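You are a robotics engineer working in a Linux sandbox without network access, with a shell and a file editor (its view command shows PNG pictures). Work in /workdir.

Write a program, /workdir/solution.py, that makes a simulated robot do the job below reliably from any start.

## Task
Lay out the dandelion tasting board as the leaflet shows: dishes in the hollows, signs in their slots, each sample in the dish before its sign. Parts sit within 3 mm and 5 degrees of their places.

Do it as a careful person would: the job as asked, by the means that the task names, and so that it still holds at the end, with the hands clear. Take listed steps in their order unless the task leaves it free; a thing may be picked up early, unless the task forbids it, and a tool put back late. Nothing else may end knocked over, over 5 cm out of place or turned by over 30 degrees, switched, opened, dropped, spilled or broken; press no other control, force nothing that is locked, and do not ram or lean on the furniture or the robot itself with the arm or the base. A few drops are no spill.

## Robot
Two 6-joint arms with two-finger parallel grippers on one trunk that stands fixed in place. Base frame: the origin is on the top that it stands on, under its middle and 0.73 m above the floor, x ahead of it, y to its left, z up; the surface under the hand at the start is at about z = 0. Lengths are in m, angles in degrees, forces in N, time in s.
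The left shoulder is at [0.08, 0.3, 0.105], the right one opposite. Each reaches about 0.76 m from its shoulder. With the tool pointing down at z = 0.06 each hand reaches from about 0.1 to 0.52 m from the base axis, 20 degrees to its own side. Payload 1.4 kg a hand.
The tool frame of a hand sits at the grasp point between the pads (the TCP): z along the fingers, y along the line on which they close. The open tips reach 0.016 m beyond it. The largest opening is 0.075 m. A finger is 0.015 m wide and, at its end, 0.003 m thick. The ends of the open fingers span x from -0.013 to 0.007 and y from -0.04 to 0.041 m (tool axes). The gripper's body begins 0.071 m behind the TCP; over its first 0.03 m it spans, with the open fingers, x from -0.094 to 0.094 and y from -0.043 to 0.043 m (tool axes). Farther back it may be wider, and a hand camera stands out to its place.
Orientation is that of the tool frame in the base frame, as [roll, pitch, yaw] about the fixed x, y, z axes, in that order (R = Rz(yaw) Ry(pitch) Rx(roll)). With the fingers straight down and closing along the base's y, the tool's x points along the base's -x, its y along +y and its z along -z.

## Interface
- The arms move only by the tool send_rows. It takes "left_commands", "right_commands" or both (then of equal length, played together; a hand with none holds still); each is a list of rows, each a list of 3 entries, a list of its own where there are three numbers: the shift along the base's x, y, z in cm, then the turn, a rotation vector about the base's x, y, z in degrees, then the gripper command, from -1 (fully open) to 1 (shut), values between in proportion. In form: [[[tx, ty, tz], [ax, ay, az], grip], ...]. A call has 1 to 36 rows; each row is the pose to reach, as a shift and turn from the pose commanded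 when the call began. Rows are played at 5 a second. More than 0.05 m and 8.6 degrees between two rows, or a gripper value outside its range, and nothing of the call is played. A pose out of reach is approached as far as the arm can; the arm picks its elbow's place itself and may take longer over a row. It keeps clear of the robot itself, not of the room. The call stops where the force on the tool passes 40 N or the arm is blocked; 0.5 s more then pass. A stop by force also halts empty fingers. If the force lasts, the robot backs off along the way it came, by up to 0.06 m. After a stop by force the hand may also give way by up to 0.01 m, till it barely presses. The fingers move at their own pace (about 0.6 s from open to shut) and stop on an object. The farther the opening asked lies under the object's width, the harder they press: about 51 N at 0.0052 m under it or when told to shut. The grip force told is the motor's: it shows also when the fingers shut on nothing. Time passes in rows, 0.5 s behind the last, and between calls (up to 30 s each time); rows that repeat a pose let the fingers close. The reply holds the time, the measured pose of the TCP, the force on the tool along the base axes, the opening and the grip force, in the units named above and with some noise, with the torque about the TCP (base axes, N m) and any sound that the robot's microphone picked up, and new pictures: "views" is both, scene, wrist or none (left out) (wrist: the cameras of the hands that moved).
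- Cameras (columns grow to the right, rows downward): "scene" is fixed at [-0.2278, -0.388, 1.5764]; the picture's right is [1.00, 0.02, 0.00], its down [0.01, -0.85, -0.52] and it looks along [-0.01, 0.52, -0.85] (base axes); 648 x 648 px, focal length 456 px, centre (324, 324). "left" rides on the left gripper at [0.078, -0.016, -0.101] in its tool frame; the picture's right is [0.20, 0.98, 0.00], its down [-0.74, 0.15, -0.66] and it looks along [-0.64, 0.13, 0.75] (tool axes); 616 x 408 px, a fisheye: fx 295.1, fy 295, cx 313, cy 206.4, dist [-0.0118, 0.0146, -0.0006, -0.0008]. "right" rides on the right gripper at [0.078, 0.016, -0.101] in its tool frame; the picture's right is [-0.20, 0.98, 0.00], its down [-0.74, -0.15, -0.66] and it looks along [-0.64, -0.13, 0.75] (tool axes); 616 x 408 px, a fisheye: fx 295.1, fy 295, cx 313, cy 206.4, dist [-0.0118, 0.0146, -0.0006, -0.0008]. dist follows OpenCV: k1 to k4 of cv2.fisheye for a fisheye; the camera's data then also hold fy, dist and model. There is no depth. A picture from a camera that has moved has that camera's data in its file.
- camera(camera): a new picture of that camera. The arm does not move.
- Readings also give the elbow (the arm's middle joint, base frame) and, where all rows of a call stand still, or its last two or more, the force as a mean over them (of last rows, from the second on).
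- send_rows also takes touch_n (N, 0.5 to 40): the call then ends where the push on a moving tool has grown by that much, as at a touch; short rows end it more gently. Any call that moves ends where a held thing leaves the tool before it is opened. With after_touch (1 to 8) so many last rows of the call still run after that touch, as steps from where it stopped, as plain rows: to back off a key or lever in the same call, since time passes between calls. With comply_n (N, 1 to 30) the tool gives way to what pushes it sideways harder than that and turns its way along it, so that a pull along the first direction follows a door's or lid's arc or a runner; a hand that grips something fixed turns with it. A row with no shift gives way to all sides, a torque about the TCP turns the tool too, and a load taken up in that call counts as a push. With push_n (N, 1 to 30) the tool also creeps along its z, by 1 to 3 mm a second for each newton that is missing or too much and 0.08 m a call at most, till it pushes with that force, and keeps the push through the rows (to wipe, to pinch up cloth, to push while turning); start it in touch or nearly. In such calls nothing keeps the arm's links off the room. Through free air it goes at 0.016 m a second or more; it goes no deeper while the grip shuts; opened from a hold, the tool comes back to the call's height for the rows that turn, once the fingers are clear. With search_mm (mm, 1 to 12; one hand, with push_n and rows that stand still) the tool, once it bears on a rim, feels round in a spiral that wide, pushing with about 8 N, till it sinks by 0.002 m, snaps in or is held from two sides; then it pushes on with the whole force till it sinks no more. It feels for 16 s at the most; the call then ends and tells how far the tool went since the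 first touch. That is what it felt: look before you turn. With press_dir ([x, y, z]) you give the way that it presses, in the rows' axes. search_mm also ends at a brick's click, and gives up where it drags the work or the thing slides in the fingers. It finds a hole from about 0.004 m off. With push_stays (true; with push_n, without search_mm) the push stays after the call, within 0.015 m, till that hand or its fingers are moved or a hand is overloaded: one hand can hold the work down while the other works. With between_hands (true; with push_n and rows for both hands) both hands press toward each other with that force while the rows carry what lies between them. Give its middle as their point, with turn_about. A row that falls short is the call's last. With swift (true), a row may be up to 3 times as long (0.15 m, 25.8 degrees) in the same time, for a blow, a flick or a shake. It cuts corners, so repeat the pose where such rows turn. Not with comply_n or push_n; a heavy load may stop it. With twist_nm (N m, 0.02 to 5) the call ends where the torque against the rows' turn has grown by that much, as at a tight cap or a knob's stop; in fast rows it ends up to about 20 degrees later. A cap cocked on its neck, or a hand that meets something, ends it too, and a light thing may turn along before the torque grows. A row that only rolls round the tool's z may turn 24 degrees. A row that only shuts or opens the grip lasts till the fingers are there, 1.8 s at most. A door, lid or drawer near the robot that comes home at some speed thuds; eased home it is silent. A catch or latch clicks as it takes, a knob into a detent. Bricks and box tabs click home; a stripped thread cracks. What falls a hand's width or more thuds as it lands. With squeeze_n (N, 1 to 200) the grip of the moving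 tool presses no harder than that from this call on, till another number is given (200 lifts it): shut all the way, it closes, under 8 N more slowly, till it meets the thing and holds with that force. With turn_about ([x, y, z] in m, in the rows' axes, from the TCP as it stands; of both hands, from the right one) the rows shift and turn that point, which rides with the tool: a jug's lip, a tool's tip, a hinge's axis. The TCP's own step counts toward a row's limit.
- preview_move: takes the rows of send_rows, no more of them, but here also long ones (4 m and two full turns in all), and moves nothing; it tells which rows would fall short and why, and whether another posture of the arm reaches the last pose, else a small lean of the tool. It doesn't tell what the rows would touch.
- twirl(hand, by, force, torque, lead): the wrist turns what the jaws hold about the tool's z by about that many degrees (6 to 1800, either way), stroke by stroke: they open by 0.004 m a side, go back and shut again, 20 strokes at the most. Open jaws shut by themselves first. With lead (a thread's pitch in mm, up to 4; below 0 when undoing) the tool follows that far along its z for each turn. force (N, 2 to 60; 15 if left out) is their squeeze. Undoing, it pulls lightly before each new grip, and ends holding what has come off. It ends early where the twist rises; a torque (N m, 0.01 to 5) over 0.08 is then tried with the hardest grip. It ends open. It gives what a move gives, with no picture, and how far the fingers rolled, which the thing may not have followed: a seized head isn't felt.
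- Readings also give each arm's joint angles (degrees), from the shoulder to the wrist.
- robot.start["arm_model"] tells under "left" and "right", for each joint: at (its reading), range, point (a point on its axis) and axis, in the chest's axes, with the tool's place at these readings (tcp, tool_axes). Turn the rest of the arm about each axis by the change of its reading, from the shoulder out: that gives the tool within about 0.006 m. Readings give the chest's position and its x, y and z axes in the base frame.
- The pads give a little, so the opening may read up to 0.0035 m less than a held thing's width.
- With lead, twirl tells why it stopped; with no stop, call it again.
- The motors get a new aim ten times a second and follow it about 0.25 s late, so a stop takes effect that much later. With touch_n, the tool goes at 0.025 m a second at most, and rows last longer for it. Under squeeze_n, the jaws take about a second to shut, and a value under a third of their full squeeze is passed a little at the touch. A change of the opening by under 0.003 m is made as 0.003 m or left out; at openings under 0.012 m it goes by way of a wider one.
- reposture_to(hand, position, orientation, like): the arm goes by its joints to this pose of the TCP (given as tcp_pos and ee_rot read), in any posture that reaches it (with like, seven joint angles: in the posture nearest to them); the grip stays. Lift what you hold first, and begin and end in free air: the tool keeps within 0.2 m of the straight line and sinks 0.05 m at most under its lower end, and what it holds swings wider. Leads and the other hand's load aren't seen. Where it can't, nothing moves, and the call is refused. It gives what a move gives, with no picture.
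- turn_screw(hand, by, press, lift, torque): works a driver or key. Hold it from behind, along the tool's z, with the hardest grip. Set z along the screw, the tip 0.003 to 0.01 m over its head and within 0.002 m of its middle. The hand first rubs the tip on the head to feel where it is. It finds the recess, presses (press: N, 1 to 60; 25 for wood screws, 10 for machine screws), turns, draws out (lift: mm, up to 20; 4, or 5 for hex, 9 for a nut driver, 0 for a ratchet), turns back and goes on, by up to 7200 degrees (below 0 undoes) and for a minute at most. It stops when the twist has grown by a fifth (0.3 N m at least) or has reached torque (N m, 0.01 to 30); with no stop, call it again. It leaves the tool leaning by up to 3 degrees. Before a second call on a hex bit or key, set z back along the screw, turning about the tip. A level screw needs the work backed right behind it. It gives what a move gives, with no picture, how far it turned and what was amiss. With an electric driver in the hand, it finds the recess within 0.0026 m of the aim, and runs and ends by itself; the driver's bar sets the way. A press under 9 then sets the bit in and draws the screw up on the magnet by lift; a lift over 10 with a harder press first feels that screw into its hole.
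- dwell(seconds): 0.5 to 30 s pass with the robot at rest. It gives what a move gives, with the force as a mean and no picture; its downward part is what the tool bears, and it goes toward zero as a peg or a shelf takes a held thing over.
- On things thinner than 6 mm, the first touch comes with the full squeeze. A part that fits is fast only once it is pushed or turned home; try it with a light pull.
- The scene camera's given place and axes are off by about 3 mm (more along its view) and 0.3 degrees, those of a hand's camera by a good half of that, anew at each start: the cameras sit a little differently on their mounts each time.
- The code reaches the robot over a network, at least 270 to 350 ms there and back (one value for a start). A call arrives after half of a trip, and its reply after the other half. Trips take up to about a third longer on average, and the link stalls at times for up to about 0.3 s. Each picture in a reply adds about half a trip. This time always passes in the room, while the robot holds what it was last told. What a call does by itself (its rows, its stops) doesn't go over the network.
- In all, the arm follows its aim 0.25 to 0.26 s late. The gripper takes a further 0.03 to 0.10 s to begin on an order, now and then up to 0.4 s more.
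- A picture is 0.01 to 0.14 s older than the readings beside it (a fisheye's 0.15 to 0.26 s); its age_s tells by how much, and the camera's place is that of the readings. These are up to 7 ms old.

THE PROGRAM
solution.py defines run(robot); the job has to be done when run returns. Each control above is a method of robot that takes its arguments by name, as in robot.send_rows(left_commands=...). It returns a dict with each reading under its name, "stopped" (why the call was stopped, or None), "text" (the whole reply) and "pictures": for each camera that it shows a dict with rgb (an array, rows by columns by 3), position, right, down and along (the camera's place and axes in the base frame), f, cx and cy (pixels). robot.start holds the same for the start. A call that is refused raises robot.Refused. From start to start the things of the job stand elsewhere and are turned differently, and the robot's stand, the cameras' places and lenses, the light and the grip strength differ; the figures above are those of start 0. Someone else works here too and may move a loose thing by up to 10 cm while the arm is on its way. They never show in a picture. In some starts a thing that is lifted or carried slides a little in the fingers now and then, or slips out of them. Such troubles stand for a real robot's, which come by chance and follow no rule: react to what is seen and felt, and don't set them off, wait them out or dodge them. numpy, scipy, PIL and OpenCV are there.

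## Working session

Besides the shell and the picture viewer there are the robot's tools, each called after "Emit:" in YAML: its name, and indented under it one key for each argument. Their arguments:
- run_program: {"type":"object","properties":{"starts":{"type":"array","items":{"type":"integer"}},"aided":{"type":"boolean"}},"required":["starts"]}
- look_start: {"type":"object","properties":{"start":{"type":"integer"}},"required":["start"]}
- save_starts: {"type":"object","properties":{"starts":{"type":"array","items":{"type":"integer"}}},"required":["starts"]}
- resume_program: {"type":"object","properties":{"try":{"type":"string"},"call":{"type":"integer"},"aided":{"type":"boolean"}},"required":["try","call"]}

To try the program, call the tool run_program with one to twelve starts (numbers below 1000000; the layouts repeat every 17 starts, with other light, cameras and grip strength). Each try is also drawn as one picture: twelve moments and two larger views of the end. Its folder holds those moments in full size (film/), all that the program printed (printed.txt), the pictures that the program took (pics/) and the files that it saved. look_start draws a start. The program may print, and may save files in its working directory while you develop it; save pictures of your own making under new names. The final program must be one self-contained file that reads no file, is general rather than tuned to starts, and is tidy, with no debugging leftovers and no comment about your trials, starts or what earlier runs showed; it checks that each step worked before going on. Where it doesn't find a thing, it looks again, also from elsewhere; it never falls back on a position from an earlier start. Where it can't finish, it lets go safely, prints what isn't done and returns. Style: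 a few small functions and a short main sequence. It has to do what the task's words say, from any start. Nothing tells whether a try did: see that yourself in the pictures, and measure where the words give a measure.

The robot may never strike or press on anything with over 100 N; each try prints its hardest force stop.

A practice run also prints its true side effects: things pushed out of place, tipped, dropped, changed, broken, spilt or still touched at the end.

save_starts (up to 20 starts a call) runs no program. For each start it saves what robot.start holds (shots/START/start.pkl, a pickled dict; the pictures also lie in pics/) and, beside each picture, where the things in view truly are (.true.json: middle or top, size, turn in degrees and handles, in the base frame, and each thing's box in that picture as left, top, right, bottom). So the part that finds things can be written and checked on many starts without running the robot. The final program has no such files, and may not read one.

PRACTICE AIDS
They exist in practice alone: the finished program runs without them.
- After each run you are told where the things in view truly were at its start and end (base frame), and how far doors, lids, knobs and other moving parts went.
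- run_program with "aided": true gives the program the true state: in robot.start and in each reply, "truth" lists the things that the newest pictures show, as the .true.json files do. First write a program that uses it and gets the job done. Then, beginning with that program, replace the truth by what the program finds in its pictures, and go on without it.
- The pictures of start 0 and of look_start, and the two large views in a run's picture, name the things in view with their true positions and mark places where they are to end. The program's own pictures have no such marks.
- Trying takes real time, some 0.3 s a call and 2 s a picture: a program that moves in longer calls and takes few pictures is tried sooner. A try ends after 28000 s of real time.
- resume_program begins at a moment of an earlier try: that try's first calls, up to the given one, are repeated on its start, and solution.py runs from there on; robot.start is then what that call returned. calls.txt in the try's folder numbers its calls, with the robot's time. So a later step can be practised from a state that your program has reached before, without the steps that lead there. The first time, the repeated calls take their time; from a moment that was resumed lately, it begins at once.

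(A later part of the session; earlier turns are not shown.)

```bash
cd /workdir/dev; cat p3.py
```

```text
# ---------------------------------------------------------------- grasps and ways

# width and squeeze (N): how a part is held; tips: their height on it; depth: how far it sinks
# into its place; rest: its height before it is moved; period: the turn that leaves it unchanged.
Kind = collections.namedtuple('Kind', 'width squeeze tips depth rest period spares offsets tilts')
KINDS = {
    'dish': Kind(0.052, 25, 0.011, 0.008, 0, 180, (20, 10), (0, -15, -30), (0, 10, 20, 30, 37, 44)),
    'sign': Kind(0.046, 45, 0.047, 0.014, 0.006, 360, (8,), (1,), (20, 10, 26, 32, 38, 43, 48)),
    'sprig': Kind(0.030, 4, 0.005, 0.020, 0, 360, (22, 6), (3,), (0, 10, -8)),
    'lettuce': Kind(0.035, 4, 0.010, 0.020, 0, 360, (20, 4), (2,), (0, 10, -8)),
    'root': Kind(0.019, 6, 0.004, 0.020, 0, 360, (22, 12), (-3,), (0, 10, -8)),
    'bloom': Kind(0.040, 4, 0.004, 0.020, 0, 30, (20, 10), (0,), (0, 10, -8)),
}
Grasp = collections.namedtuple('Grasp', 'tool gap cost')
CLEAR = 0.032  # straight rise that frees the fingers of a part, or a part of its place
TIPS = shift(z=-FINGER[0][0] * MM)
BODY = np.r_[grid(range(-94, 11, 26), range(-43, 44, 14), (-71, -101)),
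             grid([94], range(-42, 11, 13), [-87]), grid([108], range(-42, 11, 13), [-104])]
MAST = Thing('mast', Shape(None, [grid((-45, 45), (-45, 45), (0, 600))]), np.eye(4))
HOLDER = Shape(None, [grid((-45, 45), (-55, 55), (0, 20))])
LEAFLET = Shape(None, [np.r_[grid((100, 300), (-270, 270), [0]), grid((235, 300), (-270, 270), [266])]])


def grasps_of(kind):
    """Tool poses on a part; the steeper and the more central, the cheaper."""
    flips = (0, 180) if kind.period == 360 else (0,)
    leans = (0, 12, -12) if kind is KINDS['dish'] else (0,)
    return [Grasp(placed(0, 0, kind.tips, flip) @ shift(offset * MM) @ pointing(tilt, lean) @ TIPS,
                  kind.width + spare * MM,
                  abs(tilt - kind.tilts[0]) + abs(offset) / 3 + 3 * abs(lean) + (kind.spares[0] - spare))
            for flip, offset, tilt, lean, spare
            in itertools.product(flips, kind.offsets, kind.tilts, leans, kind.spares)]


@functools.lru_cache
def gripper_points(gap):
    blades = [finger(side, gap, FINGER) for side in (-1, 1)]
    return np.vstack([BODY] + [dots(b[:-4], b[4:], 6 * MM)[0] for b in blades] + blades)


def clearance(points, obstacles):
    """The least distance of points from the table and from other things; negative inside them."""
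    least = points[:, 2].min()
    for thing in obstacles:
        local = apply(inv(thing.pose), points)
        if np.maximum(thing.shape.low - local, local - thing.shape.high).max(1).min() < 0.03:
            for part in thing.shape.parts:
                least = min(least, (local @ part.equations[:, :3].T + part.equations[:, 3]).max(1).min())
    return least


def usable(arm, kind, pose, grasps, obstacles, release=False):
    """For each grasp that the arm can reach without a collision: (cost, the part's frame)."""
    found = {}
    for key, grasp in grasps.items():
        for angle in range(0, 360, kind.period):
            frame = pose @ turn(2, rad(angle))
            tool = frame @ grasp.tool
            if arm.reaches(tool, 2) and arm.reaches(shift(z=CLEAR) @ tool, 2):
                points = gripper_points(kind.width + 3 * MM if release else grasp.gap)
                room = clearance(apply(tool, points), obstacles)
                cost = grasp.cost + 8 * max(4 - room / MM, 0) + 4 * abs(arm.joints_for(tool)[5])
                if room > -1.5 * MM and cost < found.get(key, [np.inf])[0]:
                    found[key] = cost, frame
    return found


def free_spots(part, obstacles):
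    """Poses on the bare table near the robot, the nearest to the part first."""
    spots = [placed(*BASE[:2], 0, azimuth) @ placed(radius, 0, 0, yaw) for radius in np.arange(0.16, 0.41, 0.03)
             for azimuth in np.arange(-70, 71, 1.7 / radius) for yaw in range(0, 360, 20)]
    body = np.vstack([around(ring(*part.shape.high[:2] / MM, z), 0.01)[0] for z in (16, 17)])
    for spot in sorted(spots, key=lambda spot: norm((spot - part.pose)[:2, 3])):
        if clearance(apply(spot, body), obstacles) > 0.015:
            yield spot


def plan(arm, part, goal, obstacles):
    """A grasp, the part's frame, and where to take it: to the goal, or to a spot to regrasp it."""
    grasps = dict(enumerate(grasps_of(part.kind)))
    steep = {key: g for key, g in grasps.items() if part.kind is not KINDS['dish'] or g.tool[2, 2] < -0.93}
    picks = usable(arm, part.kind, part.pose, grasps, obstacles)
    puts = usable(arm, part.kind, goal, steep, obstacles, release=True)

    def cheapest(starts, ends):
        return min(((starts[key][0] + ends[key][0], key) for key in starts if key in ends), default=None)

    if cheapest(picks, puts):
        key = cheapest(picks, puts)[1]
        return grasps[key], picks[key][1], puts[key][1], True
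    options = []
    for spot in free_spots(part, obstacles) if picks and puts and part.kind is not KINDS['sign'] else ():
        downs = usable(arm, part.kind, spot, {key: grasps[key] for key in picks}, obstacles, release=True)
        ups = downs and usable(arm, part.kind, spot, {key: grasps[key] for key in puts}, obstacles)
        if ups:
            (first, key), (second, _) = cheapest(picks, downs), cheapest(ups, puts)
            options.append((first + second, len(options), grasps[key], picks[key][1], downs[key][1]))
        if len(options) == 25:
            break
    if not options:
        raise Trouble(f'no grasp takes the {part.name} to its place')
    return *min(options)[2:], False


def above(arm, tool, rise):
    """The tool raised, and drawn toward the robot as far as its reach demands."""
    inward = BASE[:2] - tool[:2, 3]
    for back, less in sorted(itertools.product(np.arange(0, 0.1, 0.01), repeat=2), key=lambda p: p[0] + 2.5 * p[1]):
        raised = shift(*(back * inward / norm(inward)), max(rise - less, CLEAR)) @ tool
        if arm.reaches(raised):
            return raised
    raise Trouble('a pose is out of reach')


def drawn_in(arm, tool):
    """The same turn of the arm and of the wrist, with the hand high up and close to the robot."""
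    q = arm.joints_for(tool)
    q[1:5] = arm.joints_for(shift(BASE[0] + 0.25, BASE[1], 0.175) @ pointing(12))[1:5]
    return arm.pose_at(q)


def travel(arm, goal, obstacles, load=np.zeros((0, 3))):
    """Go by the shortest of a few ways on which the hand and its load keep clear of everything."""
    here, points = arm.pose_at(arm.aim), np.r_[gripper_points(arm.gap), load]
    first, last = drawn_in(arm, here), drawn_in(arm, goal)

    def badness(way):
        stops = [arm.joints_for(pose) for pose in [here] + way]
        course = [a + share * (b - a) for a, b in zip(stops, stops[1:])
                  for share in np.arange(0, 1, 0.06 / (np.abs(b - a)[:5].max() + 0.3 * abs(b - a)[5] + 0.06))]
        room = np.array([clearance(apply(arm.pose_at(q), points), obstacles) for q in course]) / MM
        return np.sum(np.maximum(12 - room, 0)**2) + 20 * len(way)

    arm.swing(*min([[goal], [first, goal], [last, goal], [first, last, goal]], key=badness))
```

```bash
cd /workdir/dev; cat p4.py; cat dbg.py
```

```text
# ---------------------------------------------------------------- finding things

FINGERS = Shape('grey', [finger(side, WIDEST, FINGER[k:k + 2]) for side in (-1, 1) for k in (0, 1)],
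                spacing=1.5 * MM)
MIDDLE, EVERYWHERE = (0.3, 0.3), 0.52


def sweep(arm, twist=0):
    """Pictures of the whole table, taken from a height at which nothing is in the way."""
    azimuths = np.arange(68, -80, -28) + twist
    near = [placed(*BASE[:2], 0, a) @ shift(0.16, 0, 0.13) @ pointing() for a in azimuths]
    far = [placed(*BASE[:2], 0, a) @ shift(0.33, 0, 0.16) @ pointing(6) for a in azimuths[::-1]]
    pictures = []
    for view in near + far:
        arm.swing(view if arm.reaches(view) else above(arm, shift(z=-0.04) @ view, 0.04))
        pictures.append(arm.look())
    return pictures


def mount_error(arm, pictures):
    """How far the camera sits off its given place, told by where the open fingers show."""
    shifts = []
    for picture in map(copy.copy, pictures):
        picture.free = np.float32(np.indices(picture.free.shape)[0] < 262)
        tool = arm.pose_at(picture.joints)
        shifts.append(to_step(inv(tool) @ fit(picture, FINGERS, tool, (3, 3, 3, 0.05, 0.05, 0.05)).pose)[:3])
    return -np.median(shifts, axis=0)


def adjust(arm, sightings, board, mount):
    """Choose the arm's errors and the board's pose so that all sightings of the board agree."""
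    spread = np.r_[rad([0.3, 0.8, 0.8, 3, 2.5, 2.5]), 0.002, 0.002, 0.005, rad([0.2, 0.7, 0.1]),
                   [0.4 * MM] * 3, rad([0.15] * 3), 0.05, 0.05, 0.2]
    usual = np.r_[np.zeros(12), mount, np.zeros(6)]
    jitter = np.diag(np.r_[[0.5 * MM] * 3, rad([0.12] * 3)]**2)
    terms = [(picture, inv(inv(picture.camera()) @ seen.pose),
              np.linalg.cholesky(inv(inv(seen.information / 2) + jitter)).T) for picture, seen in sightings]

    def board_for(scaled):
        values = usual + spread * scaled
        arm.set_errors(values[:18])
        return board @ shift(*values[18:20]) @ turn(2, values[20])

    def misses(scaled):
        pose = board_for(scaled)
        return np.r_[scaled, np.ravel([weight @ to_step(seen @ inv(picture.camera()) @ pose)
                                       for picture, seen, weight in terms])]

    return board_for(least_squares(misses, np.zeros(21), loss='soft_l1', max_nfev=30).x)


def calibrate(arm, pictures):
    """Find the board and learn from it how the arm's readings err. Gives the board's pose."""
    def sightings(guesses, spread, reaches):
        fits = [(picture, fit(picture, BOARD, pose, spread, (), reaches)) for picture, pose in guesses]
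        return [(picture, seen) for picture, seen in fits if seen.support > 0.8 and seen.count > 200]

    mount = mount_error(arm, pictures[:5])
    rough = search(pictures, BOARD, 0, MIDDLE, EVERYWHERE)[0][1]
    guesses = [(picture, search([picture], BOARD, 0, rough[:2, 3], 0.05)[0][1]) for picture in pictures]
    seen = sightings(guesses, (15, 15, 10, 4, 4, 5), (18, 14, 10, 8, 5, 3, 2))
    if len(seen) < 2:
        raise Trouble('the board is not to be seen')
    board = adjust(arm, seen, rough, mount)
    for y, z, yaw, tilt in ((-0.05, 0.13, 80, 8), (0, 0.12, 40, 0), (0, 0.14, 0, 25), (0, 0.12, -40, 0),
                            (0.05, 0.13, -80, 8)):
        view = board @ placed(-0.07, y, z, yaw) @ pointing(tilt)
        if arm.reaches(view):
            arm.swing(view)
            pictures.append(arm.look())
    return adjust(arm, sightings([(p, board) for p in pictures], (8, 8, 6, 2, 2, 3), (12, 8, 5, 3, 2)), board, mount)


class Bench:
    """The board, its parts in the leaflet's order, and the arm that looks after them."""

    def __init__(self, arm):
        self.arm, self.holder, self.held = arm, None, None
        self.board = Thing('board', BOARD)
        self.dishes = [Thing('dish', DISH, None, KINDS['dish'], shift(HOLLOW_X, y, HOLLOW_FLOOR))
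                       for y in ROWS.values()]
        self.signs = [Thing(f'{name} sign', SIGNS[name], None, KINDS['sign'], shift(SLOT_X, y, SLOT_FLOOR))
                      for name, y in ROWS.items()]
        self.samples = [Thing(name, shape, None, KINDS[name], shift(HOLLOW_X, ROWS[name], DISH_FLOOR))
                        for name, shape in SAMPLES.items()]
        self.parts = self.dishes + self.signs + self.samples

    def others(self, thing):
        return [t for t in self.parts + [self.board, self.holder] if t and t is not thing and t.pose is not None]

    def obstacles(self, part):
        """What the fingers must not touch; the board counts only up to the floor of its hollows."""
        sunk = Thing('board', BOARD, shift(z=HOLLOW_FLOOR - BOARD_TOP) @ self.board.pose)
        return [t for t in self.others(part) if t is not self.board] + [sunk, MAST]

    def go(self, goal, part=None):
        leaflet = Thing('leaflet', LEAFLET, self.board.pose)
        load = apply(self.held, part.shape.corners) if part else np.zeros((0, 3))
        travel(self.arm, goal, self.others(part) + [leaflet, MAST], load)

    def on_board(self, pose):
        return bool(np.all(np.abs(apply(inv(self.board.pose), pose[:3, 3]))[:2] < BOARD.high[:2]))

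    def survey(self):
        pictures = sweep(self.arm)
        self.board.pose = calibrate(self.arm, pictures)
        for part in self.parts:
            part.pose = next(iter(self.candidates(part, pictures[:12], MIDDLE, EVERYWHERE)), None)
        if all(sign.pose is not None for sign in self.signs):
            poses = np.mean([sign.pose for sign in self.signs], axis=0)
            self.holder = Thing('holder', HOLDER, placed(*poses[:2, 3], 0, heading(poses)))

    def candidates(self, part, pictures, centre, radius):
        """Poses that the part may have, the likeliest first."""
        found = []
        for height, on_board in ((part.kind.rest, False), (part.place[2, 3], True)):
            if not on_board or norm(self.board.pose[:2, 3] - centre) < radius + 0.19:
                found += [(score, pose) for score, pose in search(pictures, part.shape, height, centre, radius, 6)
                          if score > (0.2 if part.shape is DISH else 0.45) and self.on_board(pose) == on_board]
        twins = [t.pose for t in self.others(part) if t.shape is part.shape]
        rated = []
        for score, pose in found:
            if all(norm((pose - twin)[:2, 3]) > 0.035 for twin in twins):
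                best = max((self.match(part, picture, pose) for picture in nearest(pictures, pose)),
                           key=lambda seen: seen.support)
                rated.append((score + best.support, best))
        return [seen.pose for _, seen in sorted(rated, key=lambda r: -r[0]) if seen.support > 0.5]

    def match(self, part, picture, pose):
        """Fit a resting part; a long sample is tried both ways round and is greener at its tip."""
        def rating(seen):
            ends = apply(inv(picture.camera()) @ seen.pose, grid((-35, -32, 32, 35), [0], [11]))
            blue = read(picture.tint, picture.pixels(ends)[None])[0, :, 1]
            return seen.support + 0.5 * (blue[:2].mean() - blue[2:].mean())

        ways = (0, 180) if part in self.samples and part.kind.period == 360 else (0,)
        return max((fit(picture, part.shape, pose @ turn(2, rad(way)) @ shift(-part.shape.bulk), (10, 10, 1.5, 1, 1, 12),
                        self.others(part), (16, 12, 8, 5, 3, 2)) for way in ways), key=rating)

    def view_of(self, pose, height):
        """A tool pose from which a place shows just beyond the fingertips."""
        offset = pose[:2, 3] - BASE[:2]
        facing = placed(*BASE[:2], 0, np.degrees(np.arctan2(offset[1], offset[0])))
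        radius = np.clip(norm(offset) - 0.02, 0.11, 0.44)
        views = (facing @ shift(radius, 0, height) @ pointing(tilt) for tilt in range(0, 40, 4))
        return next(view for view in views if self.arm.reaches(view))

    def find(self, part):
        """Look for a part where it was last seen, else all over the table."""
        guesses = [] if part.pose is None else [part.pose]
        for twist in (0, 12, None):
            for guess in guesses[:3]:
                self.go(self.view_of(guess, 0.115))
                found = self.candidates(part, [self.arm.look()], guess[:2, 3], 0.04)
                if found:
                    part.pose = found[0]
                    return
            part.pose = None
            if twist is not None:
                self.go(drawn_in(self.arm, self.arm.pose()))
                guesses = self.candidates(part, sweep(self.arm, twist), MIDDLE, EVERYWHERE)
        raise Trouble(f'the {part.name} is not to be seen')

    def error(self, part):
        """How far a part is from its place: millimetres and degrees."""
        middle = shift(z=part.shape.high[2] / 2)
        place = self.board.pose @ part.place @ middle
        distance, _ = apart(place, part.pose @ middle)
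        angle = min(apart(place @ turn(2, rad(a)), part.pose)[1] for a in range(0, 360, part.kind.period))
        return distance / MM, 0 if part.name == 'bloom' else angle

    def in_place(self, part):
        return part.pose is not None and np.all(np.less(self.error(part), (2.5, 4)))


def nearest(pictures, pose):
    """The two pictures that show a place from closest by."""
    def distance(picture):
        local = apply(inv(picture.camera()) @ pose, grid((-25, 25), (-25, 25), [25]))
        return norm(local[0]) / (read(picture.free, picture.pixels(local)[None]).mean() + 0.01)
    return sorted(pictures, key=distance)[:2]


# ---------------------------------------------------------------- moving things

def pick(bench, part, grasp):
    """Close in on a part, looking again on the way down, and lift it clear."""
    arm, kind = bench.arm, part.kind
    arm.gap = grasp.gap
    bench.go(above(arm, part.pose @ grasp.tool, 0.06))
    for rise in (CLEAR, 0, 0):
        seen = fit(arm.look(), part.shape, part.pose, (6, 6, 1.5, 1, 1, 6), bench.others(part))
        if seen.support < 0.5:
            raise Trouble(f'the {part.name} is no longer where it was')
        part.pose = seen.pose
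        arm.reach(shift(z=rise) @ part.pose @ grasp.tool, MM)
    bench.held = inv(arm.pose()) @ part.pose
    arm.grip(0, kind.squeeze)
    check_hold(arm, part)
    refit_held(bench, part, arm.look())
    arm.slide(shift(z=CLEAR) @ arm.pose())
    arm.slide(above(arm, shift(z=-CLEAR) @ arm.pose(), 0.08), 0.02)
    check_hold(arm, part)


def check_hold(arm, part):
    if not 0.5 * part.kind.width < arm.opening() < part.kind.width + 6 * MM:
        raise Trouble(f'the {part.name} is not between the fingers')


def refit_held(bench, part, picture):
    """See how the part lies in the fingers now."""
    tool = bench.arm.pose()
    pads = apply(inv(bench.held), (0, 0, 0.01))
    seen = fit(picture, part.shape, tool @ bench.held, (3, 2, 2, 1.5, 5, 2), bench.others(part), pivot=pads)
    if seen.support < 0.5:
        raise Trouble(f'the {part.name} has shifted in the fingers')
    part.pose, bench.held = seen.pose, inv(tool) @ seen.pose


def sight_board(bench, picture):
    """The board's pose as it appears from here, which takes up what the calibration misses."""
    seen = fit(picture, BOARD, bench.board.pose, (4, 4, 1, 0.3, 0.3, 1), bench.others(bench.board), (8, 5, 3, 2))
    if seen.support < 0.55:
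        raise Trouble('the board is no longer where it was')
    return seen.pose


def put(bench, part, goal, on_board):
    """Lower a held part to its goal, steering by what the camera sees, and let go."""
    arm, kind, local = bench.arm, part.kind, inv(bench.board.pose) @ goal
    bench.go(above(arm, goal @ inv(bench.held), 0.07), part)
    for rise in (kind.depth + 0.012, kind.depth + 0.004, kind.depth + 0.003, 0):
        picture = arm.look()
        check_hold(arm, part)
        refit_held(bench, part, picture)
        if on_board:
            goal = sight_board(bench, picture) @ local
        arm.reach(shift(z=rise) @ goal @ inv(bench.held), 0.6 * MM)
    refit_held(bench, part, arm.look())
    let_go(bench)


def let_go(bench):
    arm = bench.arm
    arm.grip(min(arm.opening() + 5 * MM, WIDEST))
    bench.held = None
    arm.slide(shift(z=CLEAR) @ arm.pose())
    arm.gap = WIDEST
    arm.slide(above(arm, shift(z=-CLEAR) @ arm.pose(), 0.07), 0.02)


def lay(bench, part):
    """Bring one part to its place, until a look shows it there."""
    for _ in range(5):
        try:
            bench.find(part)
            if bench.in_place(part):
                return True
            grasp, part.pose, goal, final = plan(bench.arm, part, bench.board.pose @ part.place, bench.obstacles(part))
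            pick(bench, part, grasp)
            put(bench, part, goal, final)
        except Trouble as trouble:
            print(trouble)
            let_go(bench)
    return False


def run(robot):
    bench = Bench(Arm(robot))
    bench.survey()
    bench.signs.sort(key=lambda sign: apply(inv(bench.holder.pose), sign.pose[:3, 3])[0])
    for part in bench.dishes + bench.signs + bench.samples:
        if not lay(bench, part):
            print('not done:', part.name)


# ================= development harness (not part of the final program)
import pickle, sys, time, traceback
EV=[]; CALLS=[0]; TR={}; SH={id(BOARD):'board',id(DISH):'dish',id(FINGERS):'fingers',**{id(v):k+' sign' for k,v in SIGNS.items()},**{id(v):k for k,v in SAMPLES.items()}}
TN={'tasting board':'board','tasting dish':'dish','root sign':'root sign','flower sign':'bloom sign','leaf sign':'sprig sign','lettuce sign':'lettuce sign','lettuce heart':'lettuce','root stick':'root','dandelion leaf sprig':'sprig','dandelion bloom':'bloom'}
def ev(kind,**k): EV.append(dict(kind=kind,call=CALLS[0],**k))
class Spy:
    def __init__(s,r): s.r=r; s.start=r.start; s.Refused=r.Refused
    def __getattr__(s,n):
        def call(**k):
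            r=getattr(s.r,n)(**k); CALLS[0]+=1
            ev('call',reply={a:b for a,b in r.items() if a!='pictures'},n=len(k.get('left_commands',())),who=[f.name for f in traceback.extract_stack(limit=7)[:-1]])
            return r
        return call
_pi=Picture.__init__
def _pinit(s,arm):
    _pi(s,arm); s.id=CALLS[0]; ev('pic',view={**s.view,'rgb':cv2.imencode('.png',s.view['rgb'])[1]},q=s.joints,opening=arm.opening(),truth=arm.reply.get('truth'))
Picture.__init__=_pinit
_fit=fit
def fit(picture,shape,pose,spread,others=(),*a,**k):
    f=_fit(picture,shape,pose,spread,others,*a,**k)
    ev('fit',pic=picture.id,shape=SH.get(id(shape)),start=pose,pose=f.pose,support=f.support,count=f.count,spread=spread,args=a,kw=k,others=[(SH.get(id(o.shape),o.name),o.pose) for o in others],who=sys._getframe(1).f_code.co_name)
    return f
_reach=Arm.reach
def _r(s,goal,*a,**k):
    c=CALLS[0]; out=_reach(s,goal,*a,**k); ev('reach',miss=(s.pose()-goal)[:3,3],calls=CALLS[0]-c,goal=goal); return out
Arm.reach=_r
_print=print
def print(*a): ev('print',text=' '.join(map(str,a))); _print(f'[{CALLS[0]}]',*a)
BENCH=[]; _bi=Bench.__init__
def _binit(s,arm): _bi(s,arm); BENCH.append(s)
Bench.__init__=_binit
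def snapshot(b): return dict(errors=b.arm.errors,first=b.arm.first_joints,mount=b.arm.given_mount,board=b.board.pose,holder=b.holder and b.holder.pose,parts=[p.pose for p in b.parts],aim=b.arm.aim,gap=b.arm.gap,slack=b.arm.slack)
_lay=lay
def lay(b,part,*a):
    ev('lay',name=part.name,state=snapshot(b))
    if ONLY and not ONLY(b,part): return True
    return _lay(b,part,*a)
def report(truth):
    T=[(TN[t['name']],t) for t in truth if t['name'] in TN]; b=[t for n,t in T if n=='board'][0]; B=placed(*b['centre'][:2],0,b['yaw']+90); o=[]
    for n,t in sorted(T,key=lambda a:(a[0]!='dish','sign' not in a[0],a[1]['centre'][1])):
        if n=='board': continue
        p=apply(inv(B),t['centre'])*1000; y=min(ROWS.values(),key=lambda y:abs(y*1000-p[1])) if n=='dish' else ROWS[n.split()[0]]
        a=t['yaw']-b['yaw']-(90 if n in SAMPLES else 0); per=180 if n=='dish' else 360
        d=p[:2]-[1000*(SLOT_X if 'sign' in n else HOLLOW_X),y*1000]
        o.append(f"{n[:3]}{'S' if 'sign' in n else ''}"+('--' if norm(d)>60 else f"({d[0]:.1f},{d[1]:.1f},z{t['foot_top_z'][0]*1000:.0f},{(a+per/2)%per-per/2:.0f}d,t{t['tilt']})"))
    _print(' '.join(o))
ONLY=None; RESUME=None
_run=run
def run(robot):
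    spy=Spy(robot); t0=time.process_time()
    if RESUME:
        old=pickle.load(open(f'/workdir/runs/{RESUME[0]}/ev.pkl','rb'))['ev']; st=[e for e in old if e['kind']=='lay' and e['call']==RESUME[1]][0]['state']; CALLS[0]=RESUME[1]
        def survey(b):
            a=b.arm; a.first_joints,a.given_mount,a.aim,a.gap,a.slack=st['first'],st['mount'],st['aim'],st['gap'],st['slack']; a.set_errors(st['errors']); b.board.pose=st['board']; b.holder=Thing('holder',HOLDER,st['holder'])
            for p,q in zip(b.parts,st['parts']): p.pose=q
        Bench.survey=survey
    try: _run(spy)
    except Exception: _print(traceback.format_exc()[-900:])
    r=robot.send_rows(right_commands=[[[0,0,0],[0,0,0],-1]],views='both')
    for e in EV:
        for t in e.get('truth') or ():
            if t['name']!='tasting dish': TR[t['name']]=t
    if 'truth' in r:
        names={t['name'] for t in r['truth']}; report(list(r['truth'])+[t for n,t in TR.items() if n not in names])
    pickle.dump(dict(ev=EV,state=snapshot(BENCH[0]),end=r.get('truth')),open('ev.pkl','wb'))
    _print('calls',CALLS[0],'pics',sum(e['kind']=='pic' for e in EV),'cpu %.0f'%(time.process_time()-t0))
```

```bash
cd /workdir/dev; cat off.py; cat t14.py; cat lay.py; ls /workdir/runs /workdir/runs/010_start0 /workdir/runs/010_start0/film
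```

```text
import pickle,glob,time,sys,os
os.chdir('/workdir/dev')
for f in ('p1.py','p2.py','p3.py','p4.py'):
    if os.path.exists(f): exec(compile(open(f).read(),f,'exec'))
np.set_printoptions(precision=2,suppress=True,linewidth=200)
class A(Arm):
    def __init__(s,D,cal=True): s.first_joints=D['first']; s.given_mount=D['mount']; s.set_errors(D['errors'] if cal else np.zeros(18))
    def true_joints(s): return s.q
    def pic(s,sh): s.q=sh['q']; s.reply={'pictures':{'left':sh['view']},'left_opening':sh['opening']}; return Picture(s)
def true_things(D):
    out=[]
    for t in D['truth']:
        n=t['name']; c=t['centre']
        sh={'tasting board':BOARD,'tasting dish':DISH,'root sign':SIGNS['root'],'flower sign':SIGNS['bloom'],'leaf sign':SIGNS['sprig'],'lettuce sign':SIGNS['lettuce'],'lettuce heart':SAMPLES['lettuce'],'root stick':SAMPLES['root'],'dandelion leaf sprig':SAMPLES['sprig'],'dandelion bloom':SAMPLES['bloom']}.get(n)
        if sh: out.append(Thing(n,sh,placed(c[0],c[1],t['foot_top_z'][0],t['yaw']+(0 if sh in SAMPLES.values() else 90))))
    return out
def err(a,b):
    s=to_step(inv(a)@b); return np.r_[s[:3]*1000,np.degrees(s[3:])]
def overlay(pic,items,sc=2,crop=None,mask=False):
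    im=pic.view['rgb'].copy()
    if mask: im[pic.free==0]//=2
    im=cv2.resize(im,None,fx=sc,fy=sc,interpolation=cv2.INTER_CUBIC); cam=pic.camera(); U=[]
    for sh,T,col in items:
        P=np.vstack([l[:,:3] for l in sh.lines]+([sh.outline(apply(inv(T),cam[:3,3]))[:,:3]] if sh.colour else []))
        u=(pic.pixels(apply(inv(cam)@T,P))+.5)*sc-.5; U.append(u)
        for p in u: cv2.circle(im,tuple(int(v) for v in p.round()),1,col,-1)
    if crop:
        c=(U[0].min(0)+U[0].max(0))/2; return cv2.getRectSubPix(im,crop,tuple(float(v) for v in c))
    return im
def sheet(ims,n,name='m.png'):
    ims=list(ims)+[np.zeros_like(ims[0])]*(-len(ims)%n)
    cv2.imwrite(name,np.vstack([np.hstack(ims[k:k+n]) for k in range(0,len(ims),n)])[:,:,::-1])
def sets(): return [(p[2:-4],pickle.load(open(p,'rb'))) for p in sorted(glob.glob('ds*.pkl'))]
exec(open('/workdir/dev/off.py').read())
import builtins
for name,D in sets():
    t0=time.time(); a=A(D,False); P=[a.pic(s) for s in D['shots'] if s['tag'] in('in','out')]; cal=[s for s in D['shots'] if s['tag']=='cal']
    a.swing=lambda *g:None; a.look=lambda:a.pic(cal.pop(0) if len(cal)>1 else cal[0]); sweep=lambda arm:P
    b=Bench(a); b.survey(); T=true_things(D); W=[t for t in T if t.shape is BOARD][0].pose@inv(b.board.pose); o=[]
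    for p in b.parts:
        if p.pose is None: o.append('MISSING'); continue
        e=min((err(t.pose,W@p.pose) for t in T if t.shape is p.shape),key=lambda e:norm(e[:2])); o.append(f'{norm(e[:3]):.0f}/{(e[5]+p.kind.period/2)%p.kind.period-p.kind.period/2:.0f}')
    print(name,np.degrees(a.errors-D['errors'])[3:6],err(np.eye(4),W)[:3],' '.join(o),f'{time.time()-t0:.0f}s'); t0=time.time()
    b.signs.sort(key=lambda sign: apply(inv(b.holder.pose), sign.pose[:3, 3])[0]); o=[]
    for p in b.dishes+b.signs+b.samples:
        if p.pose is None: continue
        for k in range(3):
            try: g,fr,goal,final=plan(a,p,b.board.pose@p.place,b.obstacles(p))
            except Trouble as e: o.append(p.name+' FAIL'); p.pose=b.board.pose@p.place; break
            o.append(f"{p.name[:1]}{np.degrees(np.arctan2(g.tool[0,2],-g.tool[2,2])):.0f}c{g.cost:.0f}"+('' if final else f'>({goal[0,3]:.2f},{goal[1,3]:.2f},{heading(goal):.0f})')); p.pose=goal
            if final: break
    print('    ',' '.join(o),f'{time.time()-t0:.0f}s')
import json,pickle,glob,numpy as np
def truth(s):
    out={}
    for cam in ('scene','left','right'):
        for t in json.load(open(f'/workdir/shots/{s}/pics/000_{cam}.true.json'))['things']:
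            out[(t['name'],tuple(t['centre']))]=t
    return list(out.values())
if __name__=='__main__':
  for s in range(17):
    T=truth(s); f=lambda t:f"({t['centre'][0]*100:.0f},{t['centre'][1]*100:.0f},{((t['yaw']+(0 if any(k in t['name'] for k in ('heart','stick','sprig','bloom')) else 90)+180)%360-180):.0f})"
    g=lambda k:' '.join(f(t) for t in T if k in t['name'])
    print(s,'B',g('board'),'D',g('dish'),'S',g('root sign'),'let',g('heart'),'spr',g('sprig'),'blo',g('bloom'),'root',g('stick'))
/workdir/runs:
002_start1
003_start1
004_start0
004_start1
005_start1
005_start3
006_start13
007_start6
008_start0
009_start11
009_start12
009_start15
009_start2
009_start20
009_start5
009_start8
009_start9
010_start0

/workdir/runs/010_start0:
calls.txt
ev.pkl
film
film.png
pics
printed.txt
solution.py

/workdir/runs/010_start0/film:
00_0s.png
01_24s.png
02_49s.png
03_77s.png
04_139s.png
05_176s.png
06_228s.png
07_284s.png
08_354s.png
09_442s.png
10_549s.png
11_636s.png
```

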